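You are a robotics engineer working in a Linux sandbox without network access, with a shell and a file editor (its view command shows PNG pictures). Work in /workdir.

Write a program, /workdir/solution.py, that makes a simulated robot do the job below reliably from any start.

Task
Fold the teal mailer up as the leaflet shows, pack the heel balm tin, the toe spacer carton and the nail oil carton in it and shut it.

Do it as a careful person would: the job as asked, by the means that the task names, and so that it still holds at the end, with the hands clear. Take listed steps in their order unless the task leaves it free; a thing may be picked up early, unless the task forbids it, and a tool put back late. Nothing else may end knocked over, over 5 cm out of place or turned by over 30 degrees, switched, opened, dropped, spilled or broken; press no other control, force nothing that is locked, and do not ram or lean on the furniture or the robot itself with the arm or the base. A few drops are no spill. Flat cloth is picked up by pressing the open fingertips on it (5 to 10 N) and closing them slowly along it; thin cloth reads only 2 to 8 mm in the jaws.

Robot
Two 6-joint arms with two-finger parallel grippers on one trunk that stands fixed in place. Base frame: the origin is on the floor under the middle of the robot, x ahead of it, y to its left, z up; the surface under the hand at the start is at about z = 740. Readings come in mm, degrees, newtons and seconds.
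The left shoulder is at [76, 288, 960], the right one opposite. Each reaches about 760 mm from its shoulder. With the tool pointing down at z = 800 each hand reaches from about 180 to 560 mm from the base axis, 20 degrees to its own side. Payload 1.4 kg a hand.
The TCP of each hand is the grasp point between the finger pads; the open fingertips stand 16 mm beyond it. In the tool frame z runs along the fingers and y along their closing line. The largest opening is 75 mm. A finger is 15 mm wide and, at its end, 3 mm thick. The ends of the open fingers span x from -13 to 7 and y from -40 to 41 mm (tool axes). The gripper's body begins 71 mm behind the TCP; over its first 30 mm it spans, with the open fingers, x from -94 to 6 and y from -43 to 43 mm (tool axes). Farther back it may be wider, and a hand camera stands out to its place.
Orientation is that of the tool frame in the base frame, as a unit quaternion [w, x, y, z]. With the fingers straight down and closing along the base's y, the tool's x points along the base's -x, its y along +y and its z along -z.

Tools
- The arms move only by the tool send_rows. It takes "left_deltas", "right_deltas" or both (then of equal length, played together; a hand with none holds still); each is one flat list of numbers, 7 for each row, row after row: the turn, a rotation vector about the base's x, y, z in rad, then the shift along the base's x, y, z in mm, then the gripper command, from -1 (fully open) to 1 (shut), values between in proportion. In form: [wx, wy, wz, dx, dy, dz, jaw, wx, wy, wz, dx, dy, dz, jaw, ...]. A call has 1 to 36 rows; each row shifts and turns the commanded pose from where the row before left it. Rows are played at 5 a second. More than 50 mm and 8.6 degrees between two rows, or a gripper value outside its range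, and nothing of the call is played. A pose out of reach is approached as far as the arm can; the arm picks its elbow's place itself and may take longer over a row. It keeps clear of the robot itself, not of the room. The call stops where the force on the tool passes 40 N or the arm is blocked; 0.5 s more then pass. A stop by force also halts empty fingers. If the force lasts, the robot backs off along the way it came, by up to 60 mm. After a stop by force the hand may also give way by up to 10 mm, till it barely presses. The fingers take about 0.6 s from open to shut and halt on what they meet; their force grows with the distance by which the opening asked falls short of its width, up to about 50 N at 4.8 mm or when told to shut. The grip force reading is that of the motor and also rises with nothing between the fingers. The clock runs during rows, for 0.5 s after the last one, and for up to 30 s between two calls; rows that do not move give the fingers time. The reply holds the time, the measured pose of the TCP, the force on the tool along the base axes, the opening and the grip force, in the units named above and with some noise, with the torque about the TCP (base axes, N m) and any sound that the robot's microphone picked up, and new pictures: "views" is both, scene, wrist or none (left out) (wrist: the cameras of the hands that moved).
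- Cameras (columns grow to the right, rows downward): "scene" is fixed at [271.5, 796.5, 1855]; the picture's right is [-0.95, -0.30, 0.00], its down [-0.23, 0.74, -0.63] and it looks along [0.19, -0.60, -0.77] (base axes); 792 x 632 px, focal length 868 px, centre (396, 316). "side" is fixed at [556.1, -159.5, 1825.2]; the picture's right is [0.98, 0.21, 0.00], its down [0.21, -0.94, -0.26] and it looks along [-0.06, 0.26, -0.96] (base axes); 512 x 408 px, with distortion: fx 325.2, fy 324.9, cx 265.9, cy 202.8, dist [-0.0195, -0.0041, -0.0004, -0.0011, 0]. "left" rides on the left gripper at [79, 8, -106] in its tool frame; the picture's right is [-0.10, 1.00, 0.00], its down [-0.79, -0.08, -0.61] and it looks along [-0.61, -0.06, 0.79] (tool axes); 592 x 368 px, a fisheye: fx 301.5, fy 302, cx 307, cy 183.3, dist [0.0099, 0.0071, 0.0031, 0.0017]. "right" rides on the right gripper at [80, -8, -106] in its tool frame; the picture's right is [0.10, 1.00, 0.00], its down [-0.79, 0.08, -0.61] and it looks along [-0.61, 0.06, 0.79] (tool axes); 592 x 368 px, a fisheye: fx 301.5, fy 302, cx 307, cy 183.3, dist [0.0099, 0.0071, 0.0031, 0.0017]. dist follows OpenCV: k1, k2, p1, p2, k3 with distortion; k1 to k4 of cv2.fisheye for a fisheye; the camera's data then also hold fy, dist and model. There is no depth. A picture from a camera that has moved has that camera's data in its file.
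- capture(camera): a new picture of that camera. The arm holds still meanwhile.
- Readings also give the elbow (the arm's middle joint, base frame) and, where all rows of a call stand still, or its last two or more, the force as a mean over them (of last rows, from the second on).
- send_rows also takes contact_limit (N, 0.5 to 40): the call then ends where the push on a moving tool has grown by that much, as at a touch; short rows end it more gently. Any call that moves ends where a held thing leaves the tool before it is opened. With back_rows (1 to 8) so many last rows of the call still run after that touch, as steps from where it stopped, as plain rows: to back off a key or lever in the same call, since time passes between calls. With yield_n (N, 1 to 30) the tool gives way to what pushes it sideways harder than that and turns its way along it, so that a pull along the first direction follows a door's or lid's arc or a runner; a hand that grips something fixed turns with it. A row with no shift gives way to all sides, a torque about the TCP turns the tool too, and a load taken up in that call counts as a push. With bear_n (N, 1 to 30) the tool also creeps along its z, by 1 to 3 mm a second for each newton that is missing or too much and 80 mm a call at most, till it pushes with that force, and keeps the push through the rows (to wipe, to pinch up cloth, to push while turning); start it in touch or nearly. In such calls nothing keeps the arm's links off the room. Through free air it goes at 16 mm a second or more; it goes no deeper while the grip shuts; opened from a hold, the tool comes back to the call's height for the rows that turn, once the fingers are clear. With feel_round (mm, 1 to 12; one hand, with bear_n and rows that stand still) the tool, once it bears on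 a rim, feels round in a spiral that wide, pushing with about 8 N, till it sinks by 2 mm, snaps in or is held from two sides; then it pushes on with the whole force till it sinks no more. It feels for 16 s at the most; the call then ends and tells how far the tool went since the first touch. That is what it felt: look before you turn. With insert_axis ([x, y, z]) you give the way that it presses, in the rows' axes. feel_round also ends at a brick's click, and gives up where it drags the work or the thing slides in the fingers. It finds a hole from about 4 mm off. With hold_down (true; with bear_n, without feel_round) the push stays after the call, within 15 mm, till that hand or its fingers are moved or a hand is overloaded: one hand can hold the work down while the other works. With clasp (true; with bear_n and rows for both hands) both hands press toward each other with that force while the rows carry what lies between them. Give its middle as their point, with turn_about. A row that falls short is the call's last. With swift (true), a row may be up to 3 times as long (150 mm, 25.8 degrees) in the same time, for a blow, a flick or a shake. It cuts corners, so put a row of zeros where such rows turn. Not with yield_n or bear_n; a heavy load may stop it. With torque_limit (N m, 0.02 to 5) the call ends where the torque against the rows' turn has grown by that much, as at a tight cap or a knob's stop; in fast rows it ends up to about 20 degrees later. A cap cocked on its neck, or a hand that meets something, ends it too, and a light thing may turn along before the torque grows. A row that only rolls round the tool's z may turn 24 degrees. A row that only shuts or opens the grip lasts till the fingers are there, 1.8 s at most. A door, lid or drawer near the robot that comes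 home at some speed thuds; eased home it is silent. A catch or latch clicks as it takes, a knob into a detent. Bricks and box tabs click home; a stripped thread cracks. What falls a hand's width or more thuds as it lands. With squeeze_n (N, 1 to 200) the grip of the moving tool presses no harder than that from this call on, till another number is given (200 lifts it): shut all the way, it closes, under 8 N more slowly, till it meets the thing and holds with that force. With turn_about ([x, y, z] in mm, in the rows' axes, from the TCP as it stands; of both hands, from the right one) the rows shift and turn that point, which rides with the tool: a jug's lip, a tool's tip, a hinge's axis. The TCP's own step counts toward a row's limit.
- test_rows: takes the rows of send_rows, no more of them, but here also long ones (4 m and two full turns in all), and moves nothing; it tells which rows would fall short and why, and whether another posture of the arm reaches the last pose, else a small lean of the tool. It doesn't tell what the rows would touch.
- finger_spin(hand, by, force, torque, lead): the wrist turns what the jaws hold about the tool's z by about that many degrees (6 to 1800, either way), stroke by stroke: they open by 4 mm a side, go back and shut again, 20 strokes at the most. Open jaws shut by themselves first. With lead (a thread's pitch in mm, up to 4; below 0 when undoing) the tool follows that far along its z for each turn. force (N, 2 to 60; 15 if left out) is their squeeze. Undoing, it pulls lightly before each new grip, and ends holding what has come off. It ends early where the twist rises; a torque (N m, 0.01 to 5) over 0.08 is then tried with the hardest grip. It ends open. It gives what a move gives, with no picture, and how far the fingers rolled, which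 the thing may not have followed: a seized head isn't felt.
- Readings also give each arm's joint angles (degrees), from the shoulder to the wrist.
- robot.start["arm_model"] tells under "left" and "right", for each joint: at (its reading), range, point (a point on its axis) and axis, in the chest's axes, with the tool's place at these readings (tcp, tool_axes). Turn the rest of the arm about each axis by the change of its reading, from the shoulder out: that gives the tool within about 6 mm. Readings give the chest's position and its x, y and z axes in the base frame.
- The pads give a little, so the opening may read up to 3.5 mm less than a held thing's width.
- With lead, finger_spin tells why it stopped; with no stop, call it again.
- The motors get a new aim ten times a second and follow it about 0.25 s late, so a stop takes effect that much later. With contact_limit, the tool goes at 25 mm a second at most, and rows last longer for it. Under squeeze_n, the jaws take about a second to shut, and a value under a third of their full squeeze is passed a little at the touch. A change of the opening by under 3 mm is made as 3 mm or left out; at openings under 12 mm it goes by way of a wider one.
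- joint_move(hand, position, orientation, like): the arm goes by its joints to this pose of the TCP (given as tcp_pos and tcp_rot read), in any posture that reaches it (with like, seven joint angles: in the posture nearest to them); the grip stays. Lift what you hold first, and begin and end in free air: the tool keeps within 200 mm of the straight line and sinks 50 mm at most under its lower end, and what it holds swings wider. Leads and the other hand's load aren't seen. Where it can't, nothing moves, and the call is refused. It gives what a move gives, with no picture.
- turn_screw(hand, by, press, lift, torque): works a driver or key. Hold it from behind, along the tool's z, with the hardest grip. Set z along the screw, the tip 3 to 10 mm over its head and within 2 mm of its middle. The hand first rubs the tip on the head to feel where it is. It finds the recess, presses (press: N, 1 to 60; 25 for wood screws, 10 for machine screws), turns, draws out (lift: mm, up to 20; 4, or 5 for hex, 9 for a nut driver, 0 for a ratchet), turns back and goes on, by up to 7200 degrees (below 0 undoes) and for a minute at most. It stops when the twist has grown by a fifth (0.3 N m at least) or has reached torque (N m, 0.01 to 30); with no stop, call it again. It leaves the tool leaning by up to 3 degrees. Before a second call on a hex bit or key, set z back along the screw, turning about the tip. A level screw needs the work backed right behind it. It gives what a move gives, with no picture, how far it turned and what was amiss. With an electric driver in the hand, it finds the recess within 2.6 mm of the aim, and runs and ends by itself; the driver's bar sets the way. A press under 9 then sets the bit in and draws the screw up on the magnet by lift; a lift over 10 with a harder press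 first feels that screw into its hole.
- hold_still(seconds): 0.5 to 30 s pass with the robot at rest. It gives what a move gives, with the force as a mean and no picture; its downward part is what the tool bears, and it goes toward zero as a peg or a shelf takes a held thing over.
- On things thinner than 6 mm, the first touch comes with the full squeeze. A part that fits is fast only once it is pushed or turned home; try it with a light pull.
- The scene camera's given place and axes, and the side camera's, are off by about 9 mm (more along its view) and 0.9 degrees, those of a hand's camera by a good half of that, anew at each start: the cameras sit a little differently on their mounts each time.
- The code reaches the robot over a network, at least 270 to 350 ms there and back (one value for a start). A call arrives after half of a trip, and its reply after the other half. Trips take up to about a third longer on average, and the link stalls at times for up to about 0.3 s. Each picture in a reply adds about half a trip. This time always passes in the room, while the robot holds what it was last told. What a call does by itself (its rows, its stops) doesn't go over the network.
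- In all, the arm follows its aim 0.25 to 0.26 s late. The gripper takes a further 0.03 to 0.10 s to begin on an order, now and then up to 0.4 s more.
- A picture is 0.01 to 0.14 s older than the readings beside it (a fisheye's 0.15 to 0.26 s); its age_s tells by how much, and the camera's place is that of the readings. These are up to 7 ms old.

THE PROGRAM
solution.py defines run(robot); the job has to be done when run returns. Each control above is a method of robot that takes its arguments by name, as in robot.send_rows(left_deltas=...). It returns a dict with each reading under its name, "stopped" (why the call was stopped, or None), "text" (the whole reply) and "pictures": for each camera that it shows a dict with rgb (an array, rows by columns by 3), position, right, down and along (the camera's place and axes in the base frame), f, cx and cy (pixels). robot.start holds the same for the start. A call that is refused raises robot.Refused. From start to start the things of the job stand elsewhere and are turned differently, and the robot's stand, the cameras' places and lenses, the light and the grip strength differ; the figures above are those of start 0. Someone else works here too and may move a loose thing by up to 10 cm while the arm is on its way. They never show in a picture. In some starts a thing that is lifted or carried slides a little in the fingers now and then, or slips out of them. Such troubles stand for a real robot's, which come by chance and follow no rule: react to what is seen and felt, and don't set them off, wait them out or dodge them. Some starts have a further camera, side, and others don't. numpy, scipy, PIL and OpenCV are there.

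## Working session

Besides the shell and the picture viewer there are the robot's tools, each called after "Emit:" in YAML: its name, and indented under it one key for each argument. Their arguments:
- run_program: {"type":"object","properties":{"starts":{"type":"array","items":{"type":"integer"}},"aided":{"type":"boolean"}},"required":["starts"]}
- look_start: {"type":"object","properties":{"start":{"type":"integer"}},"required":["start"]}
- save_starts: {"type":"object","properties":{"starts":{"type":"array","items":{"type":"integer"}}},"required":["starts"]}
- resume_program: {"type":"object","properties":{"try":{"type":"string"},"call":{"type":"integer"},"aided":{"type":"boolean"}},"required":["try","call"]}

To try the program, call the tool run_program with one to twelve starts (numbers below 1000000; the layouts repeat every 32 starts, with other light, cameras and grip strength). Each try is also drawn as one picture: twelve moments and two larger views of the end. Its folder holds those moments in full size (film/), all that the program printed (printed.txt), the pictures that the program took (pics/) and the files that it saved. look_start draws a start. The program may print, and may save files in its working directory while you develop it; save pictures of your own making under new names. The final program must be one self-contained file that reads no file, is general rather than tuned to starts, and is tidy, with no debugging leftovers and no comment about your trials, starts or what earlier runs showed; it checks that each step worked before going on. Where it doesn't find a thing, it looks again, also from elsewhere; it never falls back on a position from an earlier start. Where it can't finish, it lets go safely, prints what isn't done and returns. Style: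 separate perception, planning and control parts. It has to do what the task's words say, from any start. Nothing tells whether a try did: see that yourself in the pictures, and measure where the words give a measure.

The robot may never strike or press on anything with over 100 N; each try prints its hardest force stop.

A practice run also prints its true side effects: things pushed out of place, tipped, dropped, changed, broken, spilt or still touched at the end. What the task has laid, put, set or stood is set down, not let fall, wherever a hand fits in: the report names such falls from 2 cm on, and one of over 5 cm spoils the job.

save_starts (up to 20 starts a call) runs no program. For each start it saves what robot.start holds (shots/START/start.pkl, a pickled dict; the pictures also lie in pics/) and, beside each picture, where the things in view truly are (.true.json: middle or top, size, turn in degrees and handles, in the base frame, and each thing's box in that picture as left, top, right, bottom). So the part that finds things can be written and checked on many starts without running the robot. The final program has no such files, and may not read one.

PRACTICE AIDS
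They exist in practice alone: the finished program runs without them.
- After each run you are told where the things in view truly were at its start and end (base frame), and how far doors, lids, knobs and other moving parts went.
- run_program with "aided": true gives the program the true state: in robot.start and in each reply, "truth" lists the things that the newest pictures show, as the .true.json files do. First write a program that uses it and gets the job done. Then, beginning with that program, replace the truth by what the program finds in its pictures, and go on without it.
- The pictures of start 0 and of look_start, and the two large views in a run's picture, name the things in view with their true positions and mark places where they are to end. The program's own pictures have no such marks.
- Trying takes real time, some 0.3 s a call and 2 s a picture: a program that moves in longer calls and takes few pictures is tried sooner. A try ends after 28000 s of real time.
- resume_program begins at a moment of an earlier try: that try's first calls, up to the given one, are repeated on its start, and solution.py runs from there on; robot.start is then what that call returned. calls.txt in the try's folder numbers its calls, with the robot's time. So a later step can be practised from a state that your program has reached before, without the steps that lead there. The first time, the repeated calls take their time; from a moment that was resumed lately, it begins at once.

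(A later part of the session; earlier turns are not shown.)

```bash
cd /workdir && cat src/56_moves2.py src/44_things.py
```

```text
class Load:
    """An item between the right hand's fingers; `flip` is the camera's azimuth in the item's frame."""

    def __init__(self, item, flip, lean, tilt):
        self.item, self.flip, self.lean, self.tilt = item, flip, lean, tilt
        self.width = 2 * item.half[1]

    def way(self, spot, azimuth, more_lean=0., more_tilt=0., **more):
        """The waypoint at which the lowest corner of the fingertips is level with a spot between them."""
        lean, tilt = self.lean + more_lean, self.tilt + more_tilt
        return Way(spot + .5 * self.width * abs(sin(tilt)) * Z, leaning(azimuth, lean, tilt),
                   vec(7. * np.tanh(self.lean / 5.), 0., 16.), **more)


def pick_up(m, load, skew):
    """Takes a carton off its middle, so that it will lie farther back in the mailer than the fingers can go."""
    item = load.item
    spot = 9. * (not item.round) * heading(load.flip)

    def gripping(height, **more):
        return load.way(spot + height * Z, load.flip + skew, frame=item.place, **more)

    m.reach('right', gripping(item.top + 45., opening=min(load.width + 30., OPEN)))
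    m.look_at(item)
    m.blocks = [block for block in m.blocks if block is not item]
    m.move('right', gripping(item.top + 12.), gripping(item.bottom + 2., step=6.), Way(force=-3 * Z), still=1)
    m.move('right', Way(opening=load.width + 12., rows=2), Way(opening=load.width, shut=True), still=6,
           squeeze=item.squeeze)
    m.check_grip('right', load.width - 6., load.width + 5.)
    m.load = load
    m.move('right', Way(force=NO_FORCE), gripping(item.bottom + 20., step=8.), gripping(item.top + 45.))


def set_down(m, spot, rise, *axes, frame=None):
    load = m.load

    def over(height, **more):
        return load.way(spot + height * Z, *axes, frame=frame, **more)

    m.reach('right', over(rise, shut=True))
    if frame is None:
        m.look('right')
    m.check_grip('right', 10., OPEN)
    m.move('right', over(rise - 10.), over(25., step=15.), over(2., step=6.), Way(force=-3 * Z), still=1)
    m.load = None
    m.move('right', Way(force=-Z, opening=load.width + 8., shut=False, rows=3), over(25., force=NO_FORCE, step=8.),
           over(rise))


@tunable(u=(-9, -4, 2), shift=(-3, 0, 3), swing=(-12, 0, 12), more_lean=(-12, -4, 12), more_tilt=(-15, 0, 15))
def put_in(m, v, facing, u, shift, swing, more_lean, more_tilt):
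    """Sets the load down on the mailer's base, with the camera toward the azimuth `facing`."""
    set_down(m, vec(u, v + shift, CARD), 95., facing + swing, more_lean, more_tilt)


@tunable(lean=(-15, 38, 49), tilt=(-9, 0, 9), skew=(-8, 0, 8), **put_in.limits)
def pack(m, item, flip, lean, tilt, skew, **placing):
    pick_up(m, Load(item, flip, lean, tilt), skew)
    put_in(m, **placing)


@tunable(along=(-90, 0, 90), across=(-40, 0, 40), lean=(0, 30, 42))
def draw_board(m, board, along, across, lean):
    """Draws the board a little toward the right shoulder, for an item that lies out of reach."""
    home = unit((shoulder('right') - board.place) * (X + Y)) @ rz(m.box.place[2])
    spot = m.box.relative(board.place + rz(board.place[2]) @ vec(along, across, 0.)) * (X + Y) + board.top * Z
    press_down(m, 'right', spot, leaning(np.degrees(np.arctan2(home[1], home[0])), lean, 0.), 40., 7.)
    m.move('right', Way(spot + 28 * home, force=3 * home - 7 * Z, step=5.), still=1)
    lift_off(m, 'right')


def clamping(m, name, spot, approach, camera, folds, **more):
    """The waypoint with a finger on each face of a panel, both pointing to an azimuth of the flat blank."""
    R, p = (part[INDEX[name]] for part in panel_frames(m.box.folded(folds).angles))
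    y, z = camera * R[:, 2], R @ heading(approach)
    return Way(R @ vec(*spot, 0.) + p, np.c_[np.cross(y, z), y, z], TIP, folds=folds, **more)


def hold_tuck(m, side, camera, lean, along):
    """Clamps the upright tuck; gives the function for the waypoints that move it."""
    def holding(folds, **more):
        return clamping(m, 'tuck', (274., side * along), 180. + side * lean, side * camera, folds, **more)

    def as_it_stands():
        return Way(holding({}).at, holding({'lid': max(m.box['lid'] + m.box['tuck'], -3.), 'tuck': 0.}).R)

    hand, grip = FLANK[side], as_it_stands()
    m.reach(hand, Way(grip.at - 62 * grip.R[:, 2], grip.R, TIP, 50., touch={'tuck': ANYHOW, 'lid': ANYHOW}))
    m.look(hand)
    grip = as_it_stands()
    m.move(hand, Way(grip.at - 50 * grip.R[:, 2], grip.R), Way(grip.at, step=12.), Way(opening=4., rows=4),
           Way(shut=True), still=2, squeeze=HARDEST_GRIP)
    m.check_grip(hand, .3, 9.)
    m.move(hand, holding({'lid': 0., 'tuck': 0.}, force=-6 * Z))
    return holding


@tunable(lean=(0, 50, 65), along=(25, 52, 68), **sweep_limits((1, 40, 200), (-53, 0, 252)))
def fold_wing(m, side, camera, lean, along, angle, **postures):
    """One hand holds the lid by its tuck, the other folds a wing so far over that it stays square."""
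    hold_tuck(m, -side, camera, lean, along)
    spot = vec(196., side * 133.)
    sweep(m, side, FLANK[side] + ' wing', (spot, spot), 170., angle, postures, brace=.5)
    m.park(FLANK[side])
    open_and_leave(m, FLANK[-side])
    m.park(FLANK[-side])


@tunable(lean=(-20, 50, 60), along=(-30, -17, 50), lid=(-22, -22, -8))
def fold_tuck(m, side, camera, lean, along, lid, angle):
    """Turns the clamped tuck over while bearing down on the mailer through the lid."""
    hand, holding = FLANK[side], hold_tuck(m, side, camera, lean, along)
    m.move(hand, *(holding({'tuck': a, 'lid': lid * min(a / 30., 1.)}, force=-10 * Z)
                   for a in np.linspace(0., angle, 9)), still=2)
    rest = rest_after(angle)
    m.move(hand, *(holding({'tuck': a, 'lid': lid * (a - rest) / (angle - rest)}, force=-8 * Z)
                   for a in np.linspace(angle, rest, 5)[1:]))
    open_and_leave(m, hand)


def crease_moment(angle, rest):
    """What it takes, in N mm, to hold the lid's or the tuck's crease at an angle."""
    return 25. + 3.9 * (angle - max(rest, rest_after(angle)))


@tunable(lean=(-15, 22, 35), along=(-45, 22, 45), first_tilt=(5, 40, 40), stop_u=(-10, 13, 25), stop_v=(0, 48, 50),
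         stop_camera=(40, 159, 200))
def lead_tuck_in(m, side, camera, lean, along, first_tilt, stop_u, stop_v, stop_camera):
    """One finger leads the tuck into the mailer, which the other hand stops; the second follows on the lid."""
    hand, other = FLANK[side], FLANK[-side]
    fork, rest = Fork('front', camera, lean, 0.), m.box['tuck']

    def leading(lid, tuck, tilt, share=1., opening=46.):
        folds = {'lid': lid, 'tuck': tuck}
        box = m.box.folded(folds)
        spot, normal = box.on_panel('tuck', 276., along)
        arms = [spot - box.on_panel('lid', u, along)[0] for u in (124.7, 244.)]
        fx, fz = np.linalg.solve([(arm[2], -arm[0]) for arm in arms],
                                 [-1.9 * crease_moment(lid, 0.), -crease_moment(tuck, rest)])
        return Way(spot - CARD / 2 * normal, fork.axes(tilt), fork.outer(opening), opening, folds=folds,
                   force=share * vec(fx, 0., fz), step=10.)

    def pressing(lid, tuck, tilt, opening, force):
        folds = {'lid': lid, 'tuck': tuck}
        spot, normal = m.box.folded(folds).on_panel('lid', 224., along)
        return Way(spot - CARD / 2 * normal, fork.axes(tilt), fork.inner(opening), opening, folds=folds,
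                   force=force * normal, step=6.)

    first = leading(m.box['lid'], rest, first_tilt, 0.)
    m.reach(hand, Way(first.at + 35 * Z, first.R, first.point, first.opening, touch={'tuck': ANYHOW, 'lid': ANYHOW}))
    m.look(hand)
    lid, rest = m.box['lid'], m.box['tuck']
    m.move(hand, leading(lid, rest, first_tilt, 0.), leading(lid + .2 * (46. - lid), rest + 12., first_tilt),
           leading(lid + .55 * (46. - lid), rest + 20., (first_tilt + 40.) / 2), leading(46., rest + 26., 40.))
    R = posture(stop_u, -side * stop_v, -side * stop_camera)

    def stop():
        return m.box.on_panel('back', 110., along)[0] + CARD / 2 * X

    m.reach(other, Way(stop() + 25 * X + 30 * Z, R, tip_corner(R, -X), 0., touch={'back': FROM_OUTSIDE}))
    m.look(other)
    m.move(other, Way(stop() + 20 * X), Way(stop() + 2 * X, step=6.))
    m.move(hand, leading(53., 102., 50.), leading(57., 118., 56.), brace=1.)
    m.move(hand, leading(64., 120., 57., opening=38.), leading(70., 114., 55., opening=34.), brace=1.)
    m.move(hand, pressing(74., 104., 35., 34., 3.), pressing(80., 98., 20., 45., 4.), brace=1.)
    m.move(other, Way(stop() + 25 * X + 30 * Z))
    m.move(hand, pressing(85., 94., 20., 45., 5.), still=1)
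    lift_off(m, hand)


@tunable(v=(-45, 0, 45), lean_u=(-40, -10, 30), lean_v=(-40, 0, 40), camera=(60, 180, 300))
def press_lid(m, hand, v, lean_u, lean_v, camera):
    """Presses the lid down until it is level with the walls."""
    def pushing(lid, force):
        return fingertip_on(m, 'lid', 226., v, {'lid': lid, 'tuck': 180. - lid}, posture(lean_u, lean_v, camera),
                            force, step=6.)

    first = pushing(m.box['lid'], 0.)
    m.reach(hand, Way(first.at + 35 * Z, first.R, first.point, 0., touch={'lid': ANYHOW, 'tuck': ANYHOW}))
    m.look(hand)
    m.move(hand, pushing(m.box['lid'], 0.), pushing(90., 8.), still=2)
    m.push_home(hand, -Z, 24.)
    m.check_home(hand, -Z, 'the lid')
    lift_off(m, hand)


# ======================================================================
# Perception: the table, the board and the things on it
# ======================================================================

def top_view(picture, state, image, xs, ys, height):
    """An image of a picture as it lies on a level plane (rows along x), and where it is in sight."""
    points = np.stack(np.broadcast_arrays(xs[:, None], ys, TABLE_Z + height), -1)
    pixels = picture.project(state, points.reshape(-1, 3)).reshape(len(xs), len(ys), 2)
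    return picture.sample(image, pixels), picture.sample(picture.hidden, pixels, 1.) < .1


def colour_share(picture, colour):
    """How much each pixel looks like a named colour, from 0 to 1."""
    if colour == 'teal':
        return tealness(picture.shades)
    red, green, blue = np.moveaxis(np.log(picture.rgb + 5.), 2, 0)
    r, b = red - green, blue - green
    if colour == 'white':
        return (1. - ramp(np.hypot(r, b), .09, .2)) * ramp(green, 3.4, 4.)
    if colour == 'wood':
        return ramp(np.minimum(1.6 * r, -b), .1, .18) * (1. - ramp(r, .3, .45))
    return {'orange': ramp(np.minimum(r, -b), .24, .44), 'purple': ramp(np.minimum(1.5 * r, b), .1, .35),
            'green': ramp(np.minimum(-r, -1.6 * b), .17, .35)}[colour]


def bare_table(picture):
    """The pixels that belong to a wide stretch of even grey."""
    light = cv2.GaussianBlur(np.log(picture.rgb.mean(2) + 10.), (0, 0), .6)
    even = cv2.morphologyEx(light, cv2.MORPH_GRADIENT, np.ones((3, 3))) < .055
    plain = (even & (colour_share(picture, 'white') > .3)).astype(np.uint8)
    _, labels, stats, _ = cv2.connectedComponentsWithStats(cv2.erode(plain, np.ones((5, 5))))
    wide = (labels > 0) & (stats[labels, cv2.CC_STAT_AREA] > 600)
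    return cv2.dilate(wide.astype('f'), np.ones((9, 9)))


def strongest_spots(pictures, state, colour, height, size, count):
    """The places on the table with the most of a colour within a square of some size."""
    xs, ys = np.arange(140., 800., 4.), np.arange(-720., 620., 4.)
    total, seen = 0., 0.
    for picture in pictures:
        share, in_sight = top_view(picture, state, colour_share(picture, colour), xs, ys, height)
        total, seen = total + share * in_sight, seen + in_sight
    density = cv2.blur((total / (seen + .5)).astype('f'), (size // 4, size // 4))
    spots = []
    for _ in range(count):
        i, j = np.unravel_index(np.argmax(density), density.shape)
        spots.append((xs[i], ys[j]))
        cv2.circle(density, (int(j), int(i)), size // 3, 0., -1)
    return spots


def surface_points(thing):
    """Points on and around a thing (its top at z = 0): place, the way it faces, and the weights
    with which the thing's own colour there, and anything but wood or teal, speak for it."""
    def spread(half, count):
        return np.linspace(1. - half, half - 1., count)

    long, wide = thing.half
    if long == wide:
        rings = [(r * heading(a), r) for r in (8., 15., 19., 22., 26., 28.) for a in np.arange(0., 360., 300. / r)]
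        return map(np.array, zip(*((point, Z, (1., .4) if r < long else (-1., -.47)) for point, r in rings)))
    rim = [(vec(x, s * wide, 0.), s * Y) for s in (1, -1) for x in spread(long, 15)]
    rim += [(vec(s * long, y, 0.), s * X) for s in (1, -1) for y in spread(wide, 8)]
    if thing.colour == 'wood':
        points = [(point + step * out, Z, (-np.sign(step), 0.)) for point, out in rim for step in (-9., -3., 3., 9.)]
        return map(np.array, zip(*points))
    points = [(vec(x, y, 0.), Z, (1. if y > .42 * wide else -1., .4))
              for x in spread(long, 13) for y in spread(wide, 10)]
    for point, out in rim:
        for step in (1.5, 4.):
            points += [(point + step * out, -out, (-.5, -.6)), (point + step * out - thing.height * Z, out, (-.5, -.6))]
        if out[1] >= 0.:
            points += [(point - share * thing.height * Z, out, (.7, 0.)) for share in (.1, .5, .9)]
    return map(np.array, zip(*points))


def find_thing(pictures, state, thing, seeds, doubt, turn_doubt=100.):
    """Fits a thing's faces to the colours in the pictures: its place, and the share of it that agrees."""
    points, normals, weights = surface_points(thing)
    evidence = []
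    for picture in pictures:
        ground = np.max([colour_share(picture, 'wood'), colour_share(picture, 'teal'), bare_table(picture)], 0)
        layers = np.dstack([colour_share(picture, thing.colour), .5 - ground, np.ones_like(ground)])
        hidden = np.maximum(picture.hidden, picture.behind_mailer(state, thing.top))
        evidence.append(layers * (1. - hidden)[..., None])

    def agreement(places):
        turn = rz(places[:, 2])
        world = points @ transposed(turn) + np.c_[places[:, :2], np.full(len(places), TABLE_Z + thing.top)][:, None]
        values = 0.
        for picture, image in zip(pictures, evidence):
            facing = ramp((unit(picture.pose(state)[1] - world) * (normals @ transposed(turn))).sum(2), 0., .2)
            values += picture.sample(image, picture.project(state, world)) * facing[..., None]
        coloured = np.maximum(weights[:, 0], 0.)
        colour_seen = values[..., 0] @ coloured / (values[..., 2] @ coloured + 5.)
        return ((values[..., :2] * weights).sum((1, 2)) * np.minimum(.15 + 4. * colour_seen, 1.),
                values[..., 2] @ (coloured + .5 * np.abs(weights[:, 1])))

    random = np.random.default_rng(0)
    places, scale = np.array(seeds, float), vec(doubt, doubt, turn_doubt)
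    for count in (500, 300, 200, 150, 150, 100, 100, 100, 100):
        varied = np.resize(places, (count, 3)) + random.normal(0., 1., (count, 3)) * scale
        places = np.vstack([places, varied])
        places = places[np.argsort(-agreement(places)[0])[:count // 12]]
        scale *= (.62, .62, .5 if scale[2] > 4. else .7)
    gained, possible = agreement(places[:1])
    return places[0], gained[0] / (possible[0] + 30.)


def table_edge(pictures, state, behind):
    """The x of the table's near edge, which is nearer than `behind`: a straight step from grey to anything else."""
    xs, ys = np.arange(110., behind, 2.), np.arange(-420., 480., 6.)
    support = np.zeros(len(xs) - 6)
    for picture in pictures:
        light, in_sight = top_view(picture, state, np.log(picture.rgb + 10.), xs, ys, 0.)
        grey = top_view(picture, state, colour_share(picture, 'white'), xs, ys, 0.)[0]
        teal = top_view(picture, state, colour_share(picture, 'teal'), xs, ys, 0.)[0]
        step = ramp(np.linalg.norm(light[6:] - light[:-6], axis=2), .08, .3) * ramp(light[6:, :, 1], 4.3, 4.7)
        votes = step * grey[6:] * (1. - teal[:-6]) * in_sight[6:] * in_sight[:-6]
        support += np.convolve(votes.sum(1), np.ones(5) / 5, 'same')
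    return xs[3:-3][np.argmax(support)]
```

```bash
cd /workdir && cat src/60_control.py; cat dev/harness.py
```

```text
# ======================================================================
# Control: the real arms
# ======================================================================

JOINT_FRICTION = vec(.3, .65, .45, .3, .4, .4)           # degrees of lag
FLEX = 0.25                                              # mm per N that the readings don't show
HARDEST_GRIP = 200.
ROWS_PER_CALL = 36


def row_between(last, command):
    p, R, jaw = command
    return np.r_[np.radians(turn_of(R @ last[1].T)), p - last[0], jaw]


class Hands(Mover):
    """Moves the soft arms along waypoints, making up for friction, load and offsets."""

    def __init__(self, robot, sight):
        super().__init__(Mailer(FOR_SIDE_WALLS.ideal), {}, [])
        self.robot, self.sight, self.reading = robot, sight, robot.start
        self.commanded, self.aim, self.lag, self.trim = {}, {}, {}, {}
        self.clicks, self.touched, self.pictures = 0, False, []
        for hand in SIDE:
            self.start_afresh(hand)

    def first_look(self):
        self.pictures = [Picture(camera, self.reading['pictures'][camera], self.reading) for camera in MOUNT]
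        for picture in self.pictures[1:]:
            self.sight.calibrate_mount(picture)
        self.sight.update(self.pictures, self.box, True)
        self.restate()

    def read_pose(self, hand):
        return tool_pose(self.reading, hand)

    def read_joints(self, hand):
        return inverse(hand, *self.read_pose(hand))[0]

    def start_afresh(self, hand):
        """Takes the measured pose for the commanded one."""
        self.commanded[hand] = self.read_pose(hand)
        self.aim[hand] = self.read_joints(hand)
        self.lag[hand], self.trim[hand] = np.zeros(6), np.zeros(6)
        self.stance[hand] = free_way(hand, self.aim[hand] + self.offsets[hand], self.reading[hand + '_width'])
        self.stance[hand].shut = self.carries(hand)

    def carries(self, hand):
        return hand == 'right' and self.load is not None

    def restate(self):
        """Brings the stances in line with what is now known of the joints' offsets."""
        self.offsets = {hand: joint_offsets(self.sight.mean, hand) for hand in SIDE}
        for hand, way in self.stance.items():
            *_, p, way.R = forward(hand, self.aim[hand] + self.offsets[hand])
            way.at = p + way.R @ way.point

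    def command_for(self, hand, q, jaw, push=0.):
        """The pose and grip to command for the arm to get to the true joint angles q."""
        aim = q - self.offsets[hand]
        self.lag[hand] = np.clip(self.lag[hand] + 3. * (aim - self.aim[hand]),
                                 -JOINT_FRICTION, JOINT_FRICTION)
        self.aim[hand] = aim
        asked = np.clip(aim + self.lag[hand] + self.trim[hand] + push, JOINT_LOW + .3, JOINT_HIGH - .3)
        return *forward(hand, asked)[4:], jaw

    def in_rows(self, commands):
        """Each hand's list of commands, filled in so that one row leads from each to the next."""
        filled, last = {hand: [] for hand in commands}, dict(self.commanded)
        for poses in zip(*commands.values()):
            rows = {hand: row_between(last[hand], pose) for hand, pose in zip(commands, poses)}
            count = 1 + int(max(max(np.linalg.norm(row[:3]) / .146, np.linalg.norm(row[3:6]) / 48.)
                                for row in rows.values()))
            for hand, row in rows.items():
                p, R, *_ = last[hand]
                filled[hand] += [(p + share * row[3:6], rotation(share * np.degrees(row[:3])) @ R, row[6])
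                                 for share in np.arange(1., count + 1.) / count]
                last[hand] = filled[hand][-1]
        return filled

    def play(self, commands, options):
        """One call.  Gives how many commands were played, and by how much each hand fell short of the last."""
        rows = {hand: list(map(row_between, [self.commanded[hand]] + poses, poses[:ROWS_PER_CALL]))
                for hand, poses in commands.items()}
        deltas = {hand + '_deltas': np.ravel(rows[hand]).tolist() for hand in rows}
        try:
            self.reading = self.robot.send_rows(**deltas, views='none', **options)
        except self.robot.Refused as refusal:
            for hand in commands:
                self.start_afresh(hand)
            raise Trouble(f'the robot refuses a move: {refusal}') from refusal
        text, stopped = self.reading['text'], self.reading['stopped']
        self.clicks += text.count('click')
        short = {hand: float(mm) for hand, mm in re.findall(r'(left|right) hand out of reach.*short by ([\d.]+)', text)}
        last_row = re.search(r'row (\d+)', text) if stopped or short else None
        count = int(last_row.group(1)) if last_row else ROWS_PER_CALL
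        self.commanded.update({hand: poses[:count][-1][:2] for hand, poses in commands.items()})
        return count, short

    def send(self, commands, **options):
        """Plays commands.  A slight shortfall, or card that slides out of the fingers, is no reason to break off."""
        stops = 0
        while any(commands.values()):
            commands = self.in_rows(commands)
            count, short = self.play(commands, options)
            stopped = self.reading['stopped']
            stops += bool(stopped)
            commands = {hand: poses[count:] for hand, poses in commands.items()}
            serious = stopped and (self.load or 'left the tool' not in stopped)
            if serious or stops > 6 or max(short.values(), default=0.) > 20.:
                for hand in SIDE if stopped else short:
                    self.start_afresh(hand)
                if stopped and 'left the tool' in stopped:
                    self.load = None
                raise Trouble(f"the {' and '.join(commands)} arm was stopped: {stopped or 'out of reach'}")
            if stopped:
                length = max(map(len, commands.values()))
                again = {hand: [(*self.commanded[hand], self.jaw(hand))] for hand in SIDE}
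                commands = {hand: again[hand] + commands.get(hand, again[hand] * length) for hand in SIDE}
            for hand in SIDE if stopped else short:
                self.commanded[hand] = self.read_pose(hand)

    def move(self, hand, *ways, still=0, squeeze=None, brace=0.):
        """With brace, the other hand meets that share of the level push as it comes."""
        commands, forces, self.touched = {hand: []}, [], True
        for way in ways:
            track, _ = self.advance(hand, way)
            postures, _ = inverse(hand, track.p, track.R)
            pushes = wind_up(hand, postures, track.point, track.force)
            commands[hand] += [self.command_for(hand, q, self.jaw(hand, opening), push)
                               for q, push, opening in zip(postures, pushes, track.opening)]
            forces += list(track.force)
        if brace:
            other = OTHER[hand]
            way, q = self.stance[other], self.aim[other] + self.offsets[other]
            pushes = wind_up(other, q[None], way.point[None], way.force - brace * np.array(forces) * (X + Y))
            commands[other] = [self.command_for(other, q, self.jaw(other), push) for push in pushes]
        self.send({h: c + c[-1:] * still for h, c in commands.items()},
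                  **({'squeeze_n': squeeze} if squeeze else {}))

    def jaw(self, hand, opening=None):
        way = self.stance[hand]
        opening = way.opening if opening is None else opening
        return 1. if way.shut else float(np.clip(1. - 2. * opening / OPEN, -1., 1.))

    def travel(self, hand, goal):
        """Goes through free air to a full waypoint."""
        q_to, _ = inverse(hand, goal.tcp(), goal.R)
        route = free_route(self, hand, self.aim[hand] + self.offsets[hand], q_to,
                           max(goal.opening, self.stance[hand].opening), 45. * bool(self.load))
        self.stance[hand] = goal
        commands = []
        for a, b in zip(route, route[1:]):
            fine = a + np.linspace(0., 1., 9)[:, None] * (b - a)
            *_, p, R = forward(hand, fine)
            count = max(8. * np.linalg.norm(np.diff(p, axis=0), axis=1).max() / 42.,
                        8. * max(np.linalg.norm(turn_of(m)) for m in R[1:] @ transposed(R[:-1])) / 7.6)
            for share in np.arange(1., int(count) + 2.) / (int(count) + 1.):
                commands.append(self.command_for(hand, a + share * (b - a), self.jaw(hand)))
        self.send({hand: commands + commands[-1:] * 2})
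        if np.abs(self.aim[hand] - self.read_joints(hand)).max() > 1.5:
            self.send({hand: commands[-1:] * 3})
        error = np.clip(self.aim[hand] - self.read_joints(hand), -1.5, 1.5)
        self.trim[hand] += error - np.clip(error, -.3, .3)

    def reach(self, hand, way):
        self.travel(hand, way.following(free_way(hand, PARK, self.stance[hand].opening), self.box.place))

    def is_at(self, hand, q):
        return np.abs(self.aim[hand] + self.offsets[hand] - q).max() < 6.

    def park(self, hand, q=PARK):
        goal = free_way(hand, q, self.stance[hand].opening)
        goal.shut = self.stance[hand].shut
        if not self.is_at(hand, q):
            self.travel(hand, goal)

    def relax(self):
        for hand in sorted(SIDE, key=lambda h: h in self.grips):
            if self.stance[hand].force.any():
                self.move(hand, Way(force=NO_FORCE), still=1)

    def withdraw(self, hand):
        """Lets go of the mailer and backs away; an item stays in the fingers."""
        if self.is_at(hand, PARK):
            return
        width = self.reading[hand + '_width']
        self.grips.pop(hand, None)
        if hand == 'right' and width < 10.:
            self.load = None
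        if not self.carries(hand) and (width > .3 or self.stance[hand].shut):
            self.move(hand, Way(opening=np.clip(width + 12., 26., OPEN), shut=False, rows=4))
        back_away(self, **tune(self, back_away, [dict(hand=hand)], trials=40)[0])

    def shortfall(self, hand):
        """From where the hand's tool point truly is to where it is to be."""
        way = self.stance[hand]
        *_, p, R = forward(hand, self.read_joints(hand) + self.offsets[hand])
        return way.at - (p + R @ way.point - FLEX * way.force)

    def measured(self, hand):
        """Where the tool point has got to, in the mailer's frame."""
        return self.here(hand)[0] - self.shortfall(hand) @ frame_of(self.box.place)[0]

    def width(self, hand, _):
        return self.reading[hand + '_width']

    def push_home(self, hand, direction, most=14.):
        """Pushes harder until the tool point has got as far as it is to go in this direction."""
        turn, _ = frame_of(self.box.place)
        for _ in range(7):
            missing = self.shortfall(hand) @ turn @ direction
            force = self.stance[hand].force @ turn
            if missing < 1. or force @ direction >= most:
                break
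            self.move(hand, Way(force=force + direction * min(0.4 * missing + .3, 3.)), still=1)

    def check_home(self, hand, direction, name):
        missing = self.shortfall(hand) @ frame_of(self.box.place)[0] @ direction
        if missing > 7.:
            raise Trouble(f'{name} stops {missing:.0f} mm short')

    def until_clicks(self, count, attempts):
        """Hands out the attempts until so many clicks have been heard since the last time."""
        for attempt in attempts:
            if self.clicks >= count:
                break
            yield attempt
        if self.clicks < count:
            raise Trouble('the tabs do not click home')
        self.clicks = 0

    def check_grip(self, hand, low, high):
        width = self.reading[hand + '_width']
        if not low <= width <= high:
            raise Trouble(f'the {hand} fingers stand {width:.0f} mm apart, not {low:.0f} to {high:.0f}')

    def imagine(self, folds):
        pass

    def photograph(self, *cameras):
        return [Picture(camera, self.robot.capture(camera=camera)['pictures'][camera], self.reading)
                for camera in cameras]

    def observe(self, *hands):
        """Takes new pictures and finds the mailer in them; tells whether they show it."""
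        self.pictures = self.photograph('scene', *hands)
        seen = self.sight.update(self.pictures, self.box, self.touched)
        self.touched = not seen
        self.restate()
        return seen

    def look(self, hand):
        """The last look before a hand touches the mailer."""
        expected = self.box.place
        if not self.observe(hand):
            raise Trouble('the mailer is not seen')
        check_unmoved('mailer', expected, self.box.place, 25., 10.)

    def look_at(self, item):
        """The last look before the right hand takes an item; the mailer's walls hide one that lies in it."""
        if self.box.holds(item):
            within = self.box.relative(item.place)
            self.look('right')
            item.place = self.box.absolute(within)
            return
        pictures, expected = self.photograph('right'), item.place
        self.sight.prepare(pictures)
        self.restate()
        place, agreement = find_thing(pictures, self.sight.mean, item, [expected], 10., 6. * (not item.round))
        if agreement < .2:
            raise Trouble(f'the {item.name} is not where it was')
        item.place = place
        check_unmoved(item.name, expected, place, 40., 16.)


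def check_unmoved(name, expected, found, shift, turn):
    if np.linalg.norm((found - expected)[:2]) > shift or abs(wrap(found[2] - expected[2])) > turn:
        raise Trouble(f'the {name} has moved')


# ---- dev harness (appended to src) ----
import pickle, os, time, traceback, copy
np.set_printoptions(precision=1,suppress=True,linewidth=200)
TRUTH_NAME={'front':'front wall','back':'back wall','lid':'lid','tuck':'tuck'}
for _f in ('left','right'):
    TRUTH_NAME.update({f'{_f} front ear':f'{_f} front ear',f'{_f} back ear':f'{_f} back ear',f'{_f} outer':f'{_f} outer wall',f'{_f} top':f'{_f} wall top',f'{_f} inner':f'{_f} inner wall',f'{_f} wing':f'{_f} lid wing'})
SHORT={n:''.join(w[0] for w in n.split()).upper() if ' ' in n else n[:2] for n in INDEX}
def truth_of(things):
    T={}
    for t in things: T.setdefault(t['name'],t)
    ang={n:T['teal mailer '+k]['now'] for n,k in TRUTH_NAME.items() if 'teal mailer '+k in T and 'now' in T['teal mailer '+k]}
    for k in T:
        if k.startswith('teal mailer tuck'): ang['tuck']=T[k]['now']
    place=None
    if 'teal mailer' in T:
        m=T['teal mailer']; A=[(0,0)];B=[m['centre'][:2]]
        for k,uv in (('front wall',(-61.5,0)),('back wall',(61.5,0)),('left outer wall',(0,103)),('right outer wall',(0,-103))):
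            if 'teal mailer '+k in T: A.append(uv);B.append(T['teal mailer '+k]['pivot'][:2])
        A=np.array(A,float);B=np.array(B,float); yaw=m['yaw']+90.
        if len(A)>=4:
            a=A-A.mean(0);b=B-B.mean(0); y2=np.degrees(np.arctan2((a[:,0]*b[:,1]-a[:,1]*b[:,0]).sum(),(a*b).sum()))
            yaw=yaw+np.clip(wrap(y2-yaw),-.5,.5)
        c=B.mean(0)-rz(yaw)[:2,:2]@A.mean(0); place=vec(*c,wrap(yaw))
    return place,ang,T
DIG=0; THR=3
def fmt(ang,all=False): return ' '.join(f'{SHORT[n]}={a:.{DIG}f}' for n,a in ang.items() if all or abs(a)>1.5)

import io, builtins
LOG=[]
def log(*a): LOG.append(' '.join(map(str,a)))
def print(*a):
    log(*a)
    if not (DROP and str(a[0]).startswith('pack the')): builtins.print(*a)
def ints(v): return '['+' '.join(f'{x:.0f}' for x in v)+']'
class Recorder:
    def __init__(s,robot,first): s.robot=robot; s.start=robot.start; s.calls=first; s.log=[]; s.Refused=robot.Refused; s.truth=[]
    def __getattr__(s,name):
        f=getattr(s.robot,name)
        def g(*a,**k):
            r=f(*a,**k); s.calls+=1
            s.log.append((s.calls,name,k,{x:y for x,y in r.items() if x!='pictures'},list(r.get('pictures',{}))))
            extra=[l for l in r.get('text','').split('\n') if not re.match(r'(time_s|left_|right_|chest|right joints|left joints|stops so far)',l)]
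            if any(extra) and name in('send_rows','hold_still'): log('   TEXT',s.calls,str(extra)[:230])
            if r.get('pictures'): s.truth=list(r.get('truth',[]))+s.truth
            return r
        return g
class DevHands(Hands):
    def note(s,hand,tag):
        T,o=frame_of(s.box.place)
        log(f'      ~{s.robot.calls} {tag} {hand[0]} at',ints(s.here(hand)[0]),'short',ints(s.shortfall(hand)@T),'w',s.reading[hand+'_width'])
    def move(s,hand,*ways,**k):
        snap=SNAP.get(CUR[0])
        if snap and SPLIT and len(ways)>1:
            for w in ways: s.move(hand,w,**k)
            return
        try: super().move(hand,*ways,**k)
        finally: s.note(hand,'move')
        if snap: s.photograph(*snap); s.compare('peek')
    def travel(s,hand,goal):
        s.travelling=True
        try: super().travel(hand,goal)
        finally: s.travelling=False; s.note(hand,'travel')
    def send(s,commands,**o):
        if DROP and s.load and s.__dict__.get('travelling') and 'right' in commands and DROPS[s.load.item.name]<DROP:
            DROPS[s.load.item.name]+=1; c=commands['right']; k=int((len(c)-3)*np.random.default_rng(s.robot.calls).uniform(.1,.9))
            log(f'   DROP {s.load.item.name} row {k}/{len(c)}')
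            super().send({'right':c[:k]+[(p,R,1-2*min(s.load.width+22,75)/75) for p,R,_ in c[k:k+3]]})
            s.load=None; s.start_afresh('right'); raise Trouble('test drop')
        super().send(commands,**o)
    def photograph(s,*c): s.robot.truth=[]; return super().photograph(*c)
    def compare(s,tag,before=None):
        place,ang,T=truth_of(s.robot.truth); b=s.box
        if place is None: return log(f'   [{s.robot.calls}] {tag}',ints(b.place),' '.join(f'{SHORT[n]}={b[n]:.0f}' for n in INDEX if before is None or abs(b[n]-before[INDEX[n]])>4))
        e=b.place-place; e[2]=wrap(e[2]); tilt=T['teal mailer'].get('tilt'); last=s.__dict__.setdefault('lastT',{})
        log(f'   [{s.robot.calls}] {tag}',ints(place),'err',ints(e),' '.join(f'{SHORT[n]}={a:.0f}({b[n]-a:+.0f})' for n,a in ang.items() if abs(a-last.get(n,0))>THR or (abs(b[n]-a)>6 and tag!='peek')),f'TILT {tilt}' if tilt else '')
        last.update({n:a for n,a in ang.items() if abs(a-last.get(n,0))>THR})
    def observe(s,*hands):
        before=s.sight.mean[ANGLES].copy(); exp=s.box.place.copy(); pre=_dumps(({k:v for k,v in s.sight.__dict__.items() if k!='fit'},s.box,s.touched,{k:v for k,v in s.reading.items() if k not in('pictures','truth')}))
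        seen=s.seen=super().observe(*hands); LOOKS[s.robot.calls]=pre; d=s.box.place-exp
        s.compare('look '+''.join(h[0] for h in hands)+f' {s.sight.fit.agreement:.2f}'+('' if seen else ' UNSEEN')+(' moved'+ints(d) if np.abs(d).max()>6 else ''),before); return seen
    def item_err(s,item,tag):
        T=truth_of(s.robot.truth)[2].get(item.name)
        FINDS.append((s.robot.calls,tag,item.name,item.place.copy(),item.top,s.sight.mean.copy(),{k:v for k,v in s.reading.items() if k not in('pictures','truth')},T))
        log(f'   [{s.robot.calls}] {tag} {item.name[:4]}',ints(item.place),f'top {item.top:.0f} q {LASTQ[0]:.2f}',*(['true',ints(T['centre']),T['yaw'],'tilt',T.get('tilt')] if T else []))
    def look_at(s,item):
        try: super().look_at(item)
        finally: s.item_err(item,'look_at')
LASTQ=[0]; _find_thing=find_thing
def find_thing(*a,**k):
    r=_find_thing(*a,**k); LASTQ[0]=r[1]; return r
class Enough(Exception): pass
class DevJob(Job):
    def mark(s):
        m=s.m; MARKS[m.robot.calls]=_dumps(s)
    def steps(s):
        skip=bool(FROM)
        for name,done,advance in super().steps():
            skip=skip and not name.startswith(FROM)
            if skip: continue
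            def go(name=name,advance=advance):
                s.mark()
                if STOP and name.startswith(STOP): raise Enough()
                s.count[name]+=1
                if s.count[name]>MAXTRY: raise Enough()
                if not s.m.__dict__.get('seen',True): raise Enough()
                log(f'# {name} @{s.m.robot.calls} t={s.m.reading["time_s"]:.0f} real={time.time()-T0:.0f}'); advance()
            yield name,done,go
    def spot(s,item,*a,**k):
        r=super().spot(item,*a,**k); s.m.item_err(item,f'spot {r}'); return r
    def find_board(s,*a):
        super().find_board(*a); T=truth_of(s.m.robot.truth)[2].get('order board'); log(f'   board',ints(s.board.place),f'q {LASTQ[0]:.2f}',*([ints(T['centre']),T['yaw']] if T else []))
    def attempt(s,move,options,least):
        c,room=tune(s.m,move,options); r=Rehearsal(s.m); move(r,**c); M=r.margins(); i=M.min(0).argmin()
        log(f' = {move.__name__} {COLS[i]}={room:.0f}@{M[:,i].argmin()}/{len(M)}{"" if room>=least else " REFUSED"}',' '.join(f'{k}={v:.0f}' if not isinstance(v,str) else v for k,v in c.items() if isinstance(v,(float,int,str,np.floating)))[:110],ints(c['route'][-1]) if len(c.get('route',())) else '')
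        CUR[0]=move.__name__
        try:
            if room>=least: move(s.m,**c)
        finally: CUR[0]=None
        return room>=least
COLS=['Lik','Lbox','Ltab','Lblk','Ltrunk','Rik','Rbox','Rtab','Rblk','Rtrunk','arms']
DROP=0; DROPS=collections.Counter(); FINDS=[]; MARKS={}; LOOKS={}; CUR=[None]; SNAP={}; SPLIT=False; STOP=None; FROM=None; MAXTRY=7; T0=time.time(); RESUME=None
def _dumps(o):
    import sys,types
    mod=sys.modules.setdefault('solmod',types.ModuleType('solmod'))
    for k,v in list(globals().items()):
        if isinstance(v,(type,types.FunctionType)) and getattr(v,'__module__',None) in (globals().get('__name__'),'solmod','builtins',None) and getattr(v,'__qualname__','')==k:
            v.__module__='solmod'; setattr(mod,k,v)
    return pickle.dumps(o)
DevHands.__getstate__=lambda s:{**{k:v for k,v in s.__dict__.items() if k not in('robot','pictures')},'reading':{k:v for k,v in s.reading.items() if k not in('pictures','truth')}}
Sight.__getstate__=lambda s:{k:v for k,v in s.__dict__.items() if k!='fit'}
def run(robot):
    global T0; T0=time.time(); LOG.clear(); MARKS.clear(); LOOKS.clear()
    rec=Recorder(robot,RESUME[1] if RESUME else 0); job=None
    try:
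        if RESUME:
            d=[x for x in os.listdir('/workdir/runs') if x.startswith(RESUME[0])][0]; _dumps(0)
            MARKS.update({k:v for k,v in pickle.load(open(f'/workdir/runs/{d}/marks.pkl','rb')).items() if k<=RESUME[1]})
            job=pickle.loads(MARKS[RESUME[1]]); job.m.robot=rec; job.count.clear(); job.m.observe(*SIDE)
            if 'prepare' in globals(): prepare(job)
        else:
            m=DevHands(rec,Sight()); m.first_look(); job=DevJob(m)
        print('UNDONE',job.work()[:1])
    except Enough: print('stopped')
    except Exception: print(traceback.format_exc()[-900:])
    finally:
        print('wall',time.strftime('%H:%M:%S',time.gmtime(T0)),time.strftime('%H:%M:%S',time.gmtime()),'calls',rec.calls,'time',job and job.m.reading['time_s'],'real',round(time.time()-T0))
        for n,o in (('finds',FINDS),('marks',MARKS),('looks',LOOKS),('log',rec.log)): pickle.dump(o,open(n+'.pkl','wb'))
        open('trace.txt','w').write('\n'.join(LOG)+'\n')
```

```bash
cd /workdir && sed -n 1,270p src/55_moves.py
```

```text
# ======================================================================
# Planning: the moves
# ======================================================================

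NO_FORCE = np.zeros(3)


def rest_after(angle):
    """Where a crease comes to rest after it was folded this far."""
    return max(0.56 * (angle - 7.), 0.)


def posture(lean_u, lean_v, camera):
    """Tool axes: the hand leans over the mailer by these angles, its camera toward an azimuth."""
    return rotation(vec(-lean_v, lean_u, 0.)) @ rz(camera + 180.) @ DOWN


def leaning(azimuth, lean, tilt):
    """Tool axes with the camera toward an azimuth; the hand leans that way, and tilts across it."""
    return rz(azimuth) @ rx(tilt) @ ry(lean) @ rz(180.) @ DOWN


def tip_corner(R, direction):
    """The point of the shut fingertips that leads in this direction."""
    d = direction @ R
    return vec(.5 + 6.5 * np.tanh(8. * d[0]), 3. * np.tanh(8. * d[1]), 16.)


class Fork:
    """The two fingers astride a panel's free edge, closing across its crease.

    The outer finger is the one beyond the edge.  `camera` (1 or -1) is the side
    of the hand's camera and `lean` the hand's lean along the crease, toward it.
    """

    def __init__(self, name, camera, lean, along):
        panel = PANELS[INDEX[name]]
        self.name, self.azimuth, self.camera, self.lean = name, panel.inward, camera, lean
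        self.inward = heading(panel.inward)
        self.crease = panel.crease + along * panel.axis + CARD / 2 * Z
        self.length = ((panel.crease - panel.corners) @ self.inward).max()

    def axes(self, tilt):
        """The hand leans outward, over the free edge, by tilt."""
        return (rz(self.azimuth) @ ry(-tilt) @ rx(-self.camera * self.lean)
                @ rz(180. + 90. * self.camera) @ DOWN)

    def outer(self, opening):
        return vec(.5 + 6.5 * np.tanh(self.lean / 5.), -self.camera * opening / 2, 16.)

    def inner(self, opening):
        return self.outer(-opening)

    def ray(self, angle):
        return sin(angle) * Z - cos(angle) * self.inward

    def on_panel(self, angle, radius):
        return self.crease + radius * self.ray(angle)


def press_down(m, hand, spot, R, opening, force):
    """Pins something flat to the table with the fingertips."""
    m.reach(hand, Way(spot + 35 * Z, R, tip_corner(R, -Z), opening))
    m.look(hand)
    m.move(hand, Way(spot + 6 * Z, R, step=12.), Way(spot, step=3.), Way(force=-force * Z))


@tunable(u=(-30, 30, 150), v=(-60, 0, 60), lean=(-25, 0, 25), camera=(0, 180, 360))
def drag_blank(m, hand, route, u, v, lean, camera):
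    """Slides the flat blank under the open fingertips."""
    press_down(m, hand, vec(u, v, CARD), leaning(camera, lean, 0.), OPEN, 13.)
    spot, R = m.here(hand)
    ways, last = [], m.box.place
    for place in route:
        forth = unit((place - last) * (X + Y)) @ rz(place[2])
        ways.append(Way(spot, R, force=4.5 * forth - 13 * Z, place=place, step=12.))
        last = place
    m.move(hand, *ways, still=2)
    m.push_home(hand, forth, 10.)
    m.move(hand, Way(force=NO_FORCE), Way(spot + 35 * Z))


def land_on(m, hand, spot, force):
    """Sets the tool point down and presses; does so anew, aiming off, until it has met the spot's u."""
    aim = spot
    for again in (True, True, True, False):
        m.move(hand, Way(aim + 20 * Z), Way(aim + 6 * Z, step=7.), Way(aim, step=2.),
               Way(force=-force * Z, rows=2), still=1)
        miss = (spot - m.measured(hand)) @ X
        if abs(miss) < 2. or not again:
            return
        m.move(hand, Way(force=NO_FORCE), Way(aim + 25 * Z))
        aim = aim + .9 * miss * X


@tunable(lean=(-35, 3, 35), along=(-75, -50, 75), tilt=(37, 48, 48))
def pry_up(m, hand, camera, lean, along, tilt, level):
    """Lifts the flat front wall: one finger pins the crease, the other pinches the edge and rises.

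    A small first lift leaves the edge off the table, so that the second pinch gets a better hold.
    """
    name, span = 'front', 62.
    fork = Fork(name, camera, lean, along)
    foot = fork.on_panel(0., 3.) + CARD / 2 * Z
    above = Way(foot + 35 * Z, fork.axes(level), fork.inner(OPEN), OPEN, touch={name: ANYHOW})
    m.reach(hand, above)
    m.look(hand)
    for lift in (16., tilt):
        m.move(hand, above)
        land_on(m, hand, foot, 22.)
        m.move(hand, Way(force=2 * fork.inward - 22 * Z, shut=True), Way(point=fork.inner(span), opening=span, rows=3),
               still=3, squeeze=10.)
        m.check_grip(hand, span - 10., span + 10.)
        foot = foot + .8 * (span - m.width(hand, span)) * fork.inward
        m.move(hand, Way(R=fork.axes(-4.), turn=1., force=4 * fork.inward - 25 * Z, folds={name: 7.}))
        m.move(hand, Way(rows=2), Way(R=fork.axes(-lift), turn=1.8, folds={name: lift}), squeeze=15.)
        rest, at = rest_after(lift + 2.), m.here(hand)[0]
        m.move(hand, Way(R=fork.axes(-rest), turn=4., force=-12 * Z, folds={name: rest}),
               Way(point=fork.inner(OPEN), opening=OPEN, shut=False, force=-3 * Z, rows=3),
               Way(at + 5 * Z, force=NO_FORCE), Way(at + 35 * Z))


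def take_hold(m, hand, fork, tilt, deepest):
    """Clamps a raised panel; gives the grip's distance from the crease and the angle that the panel had."""
    name = fork.name

    def layout():
        angle = m.box[name]
        slant = min(tilt, 90. - angle)
        return angle, slant, min(deepest, fork.length * sin(angle) / cos(slant))

    def outer_at(angle):
        return fork.on_panel(angle, fork.length) - depth * fork.ray(90. - slant) - CARD / 2 * fork.inward

    def spanned(angle):
        return CARD + min(depth * np.tan(np.radians(90. - slant - angle)), fork.length * cos(angle))

    start, slant, depth = layout()
    wide = min(spanned(start) + 26., OPEN)
    m.reach(hand, Way(outer_at(start) - 12 * fork.inward + (depth + 15.) * fork.ray(90. - slant),
                      fork.axes(slant), fork.outer(wide), wide, touch=dict.fromkeys(m.box.in_line(name), ANYHOW)))
    m.look(hand)
    start, slant, depth = layout()
    wide = min(spanned(start) + 26., OPEN)
    beside = outer_at(start) - 12 * fork.inward
    narrow = spanned(start) + 3.
    m.move(hand, Way(beside + (depth + 10.) * fork.ray(90. - slant), fork.axes(slant), fork.outer(wide), wide),
           Way(beside, step=10.), Way(outer_at(start), step=6.),
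           Way(point=fork.outer(narrow), opening=narrow, rows=3), Way(shut=True, force=-2 * Z),
           still=3, squeeze=HARDEST_GRIP)
    m.move(hand, *(Way(outer_at(a), point=fork.outer(spanned(a)), opening=spanned(a), folds={name: a},
                       force=-4 * Z, step=8.) for a in np.linspace(start, 90. - slant, 4)), still=1)
    m.check_grip(hand, 0.3, 9.)
    return fork.length - depth, start


def clamped(fork, radius, angle, **more):
    """The waypoint at which the clamped panel stands at this angle."""
    return Way(fork.on_panel(angle, radius), fork.axes(90. - angle), fork.outer(0.),
               folds={fork.name: angle}, **more)


def swing_to(m, fork, radius, angle, **more):
    start = m.box[fork.name]
    count = int(abs(angle - start) / 15.) + 1
    return [clamped(fork, radius, a, **more) for a in np.linspace(start, angle, count + 1)[1:]]


def let_go(m, hand, fork, radius, tilt, rest):
    rest = m.box.locked.get(fork.name, rest)
    angle = max(rest, 90. - tilt)
    m.move(hand, *swing_to(m, fork, radius, angle, force=-2 * Z))
    wide = min(24. + fork.length * sin(angle - rest), OPEN)
    spot = fork.on_panel(angle, radius) + 10 * fork.ray(angle + 90.)
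    m.move(hand, Way(spot + 8 * Z, point=fork.inner(wide), opening=wide, shut=False, force=NO_FORCE,
                     rows=4, folds={fork.name: rest}),
           Way(spot + (fork.length - radius + 20.) * fork.ray(angle), step=15.))


@tunable(lean=(-45, 10, 45), along=(-70, 0, 70), tilt=(5, 13, 35))
def hold(m, hand, camera, lean, along, tilt, route=()):
    """Takes the mailer by its front wall, slides it along a route of places and keeps hold of it."""
    fork = Fork('front', camera, lean, along)
    radius, rest = take_hold(m, hand, fork, tilt, 46. if m.box['front'] < 60. else 36.)
    m.grips[hand] = let_go, fork, radius, tilt, max(rest, rest_after(86.))
    m.move(hand, *swing_to(m, fork, radius, max(86.5, rest), force=-4 * Z))
    slide(m, hand, route)


@tunable()
def slide(m, hand, route):
    at, R = m.here(hand)
    m.move(hand, *(Way(at, R, force=-3 * Z, place=place, step=18., turn=5.) for place in route), Way(force=-6 * Z))


def release(m, hand):
    """Ends whatever hold the hand has on the mailer."""
    if hand in m.grips:
        how, *arguments = m.grips.pop(hand)
        how(m, hand, *arguments)


@tunable(**hold.limits)
def carry(m, hand, **how):
    hold(m, hand, **how)
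    release(m, hand)


@tunable(lean=(-30, 4, 30), along=(-50, 45, 50), tilt=(20, 20, 45))
def set_front_wall(m, hand, camera, lean, along, tilt, angle):
    """Folds the front wall so far over that it springs back to upright."""
    fork = Fork('front', camera, lean, along)
    radius, _ = take_hold(m, hand, fork, tilt, 34.)
    m.move(hand, *swing_to(m, fork, radius, angle, force=-5 * Z), still=2)
    let_go(m, hand, fork, radius, tilt, rest_after(angle))


def lift_off(m, hand, distance=40.):
    at, R = m.here(hand)
    m.move(hand, Way(force=NO_FORCE), Way(at + 10 * Z, step=10.), Way(at + 10 * Z - distance * R[:, 2]))


@tunable(back=(0, 50, 60), up=(0, 20, 70))
def back_away(m, hand, back, up):
    at, R = m.here(hand)
    m.move(hand, Way(at + up * Z - back * R[:, 2], step=15.))


def fingertip_on(m, name, u, v, folds, R, force, **more):
    """The waypoint at which the shut fingertips have pushed a panel to these angles."""
    spot, normal = m.box.folded(folds).on_panel(name, u, v)
    return Way(spot - CARD / 2 * normal, R, tip_corner(R, normal), force=force * normal, folds=folds, **more)


@tunable(u=(-25, -21, -14), v=(10, 27, 50), lean_u=(-42, -38, -30), lean_v=(-10, 12, 25), camera=(70, 80, 100))
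def pin_for_lid(m, u, v, lean_u, lean_v, camera):
    """The right hand pins the base, leaning away from the lid, which will come to lie against it."""
    touch = dict.fromkeys(('front', 'lid', 'tuck', 'left wing', 'right wing'), WITH_PALM)
    press_down(m, 'right', vec(u, v, CARD), posture(-14., lean_v, camera), 0., 22.)
    m.move('right', Way(R=posture(lean_u, lean_v, camera), touch=touch,
                        folds={'front': min(m.box['front'], 100. + lean_u)}))
    m.grips['right'] = lift_off, 140.
    m.imagine({'back': 142., 'lid': -30.})


@tunable(lean=(-25, 0, 45), azimuth=(180, 185, 200))
def lift_lid(m, lean, azimuth, push=8., angle=55.):
    """The outer finger's pad bears on the far edge of a wing and takes it up by friction."""
    fork = Fork('back', -1, lean, 0.)
    fork.azimuth = azimuth
    inward, edge, wide, tilt = heading(azimuth), vec(230., 110., 0.), 45., 8.
    m.reach('left', Way(edge - 14 * inward + 30 * Z, fork.axes(tilt), fork.outer(wide), wide,
                        touch={'left wing': ANYHOW}))
    m.look('left')

    def lifted(wall, push, lift):
        folds = {'back': wall, 'lid': min(.7 * wall, 4. * lift)}
        spot, normal = m.box.folded(folds).on_panel('left wing', *edge[:2])
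        toward = unit(vec(HALF_DEPTH, 65., 0.) - spot)
        return Way(spot, fork.axes(tilt - .5 * (wall + folds['lid'])), force=push * toward + lift * normal,
                   folds=folds, step=12.)

    m.move('left', Way(edge - 14 * inward + 8 * Z, step=10.), Way(edge - 14 * inward + Z, force=-4 * Z, step=2.),
           Way(edge + Z, force=4 * inward - 3 * Z, rows=4), Way(force=push * inward - 2 * Z, rows=2))
    m.move('left', *(lifted(wall, push, 1.8) for wall in (3., 9., 18., 30., 42., angle)),
           lifted(.7 * angle, push, .8), lifted(rest_after(angle - 15.), 0., 0.))
    at, R = m.here('left')
    m.move('left', Way(at - 15 * inward - 40 * R[:, 2]))
```

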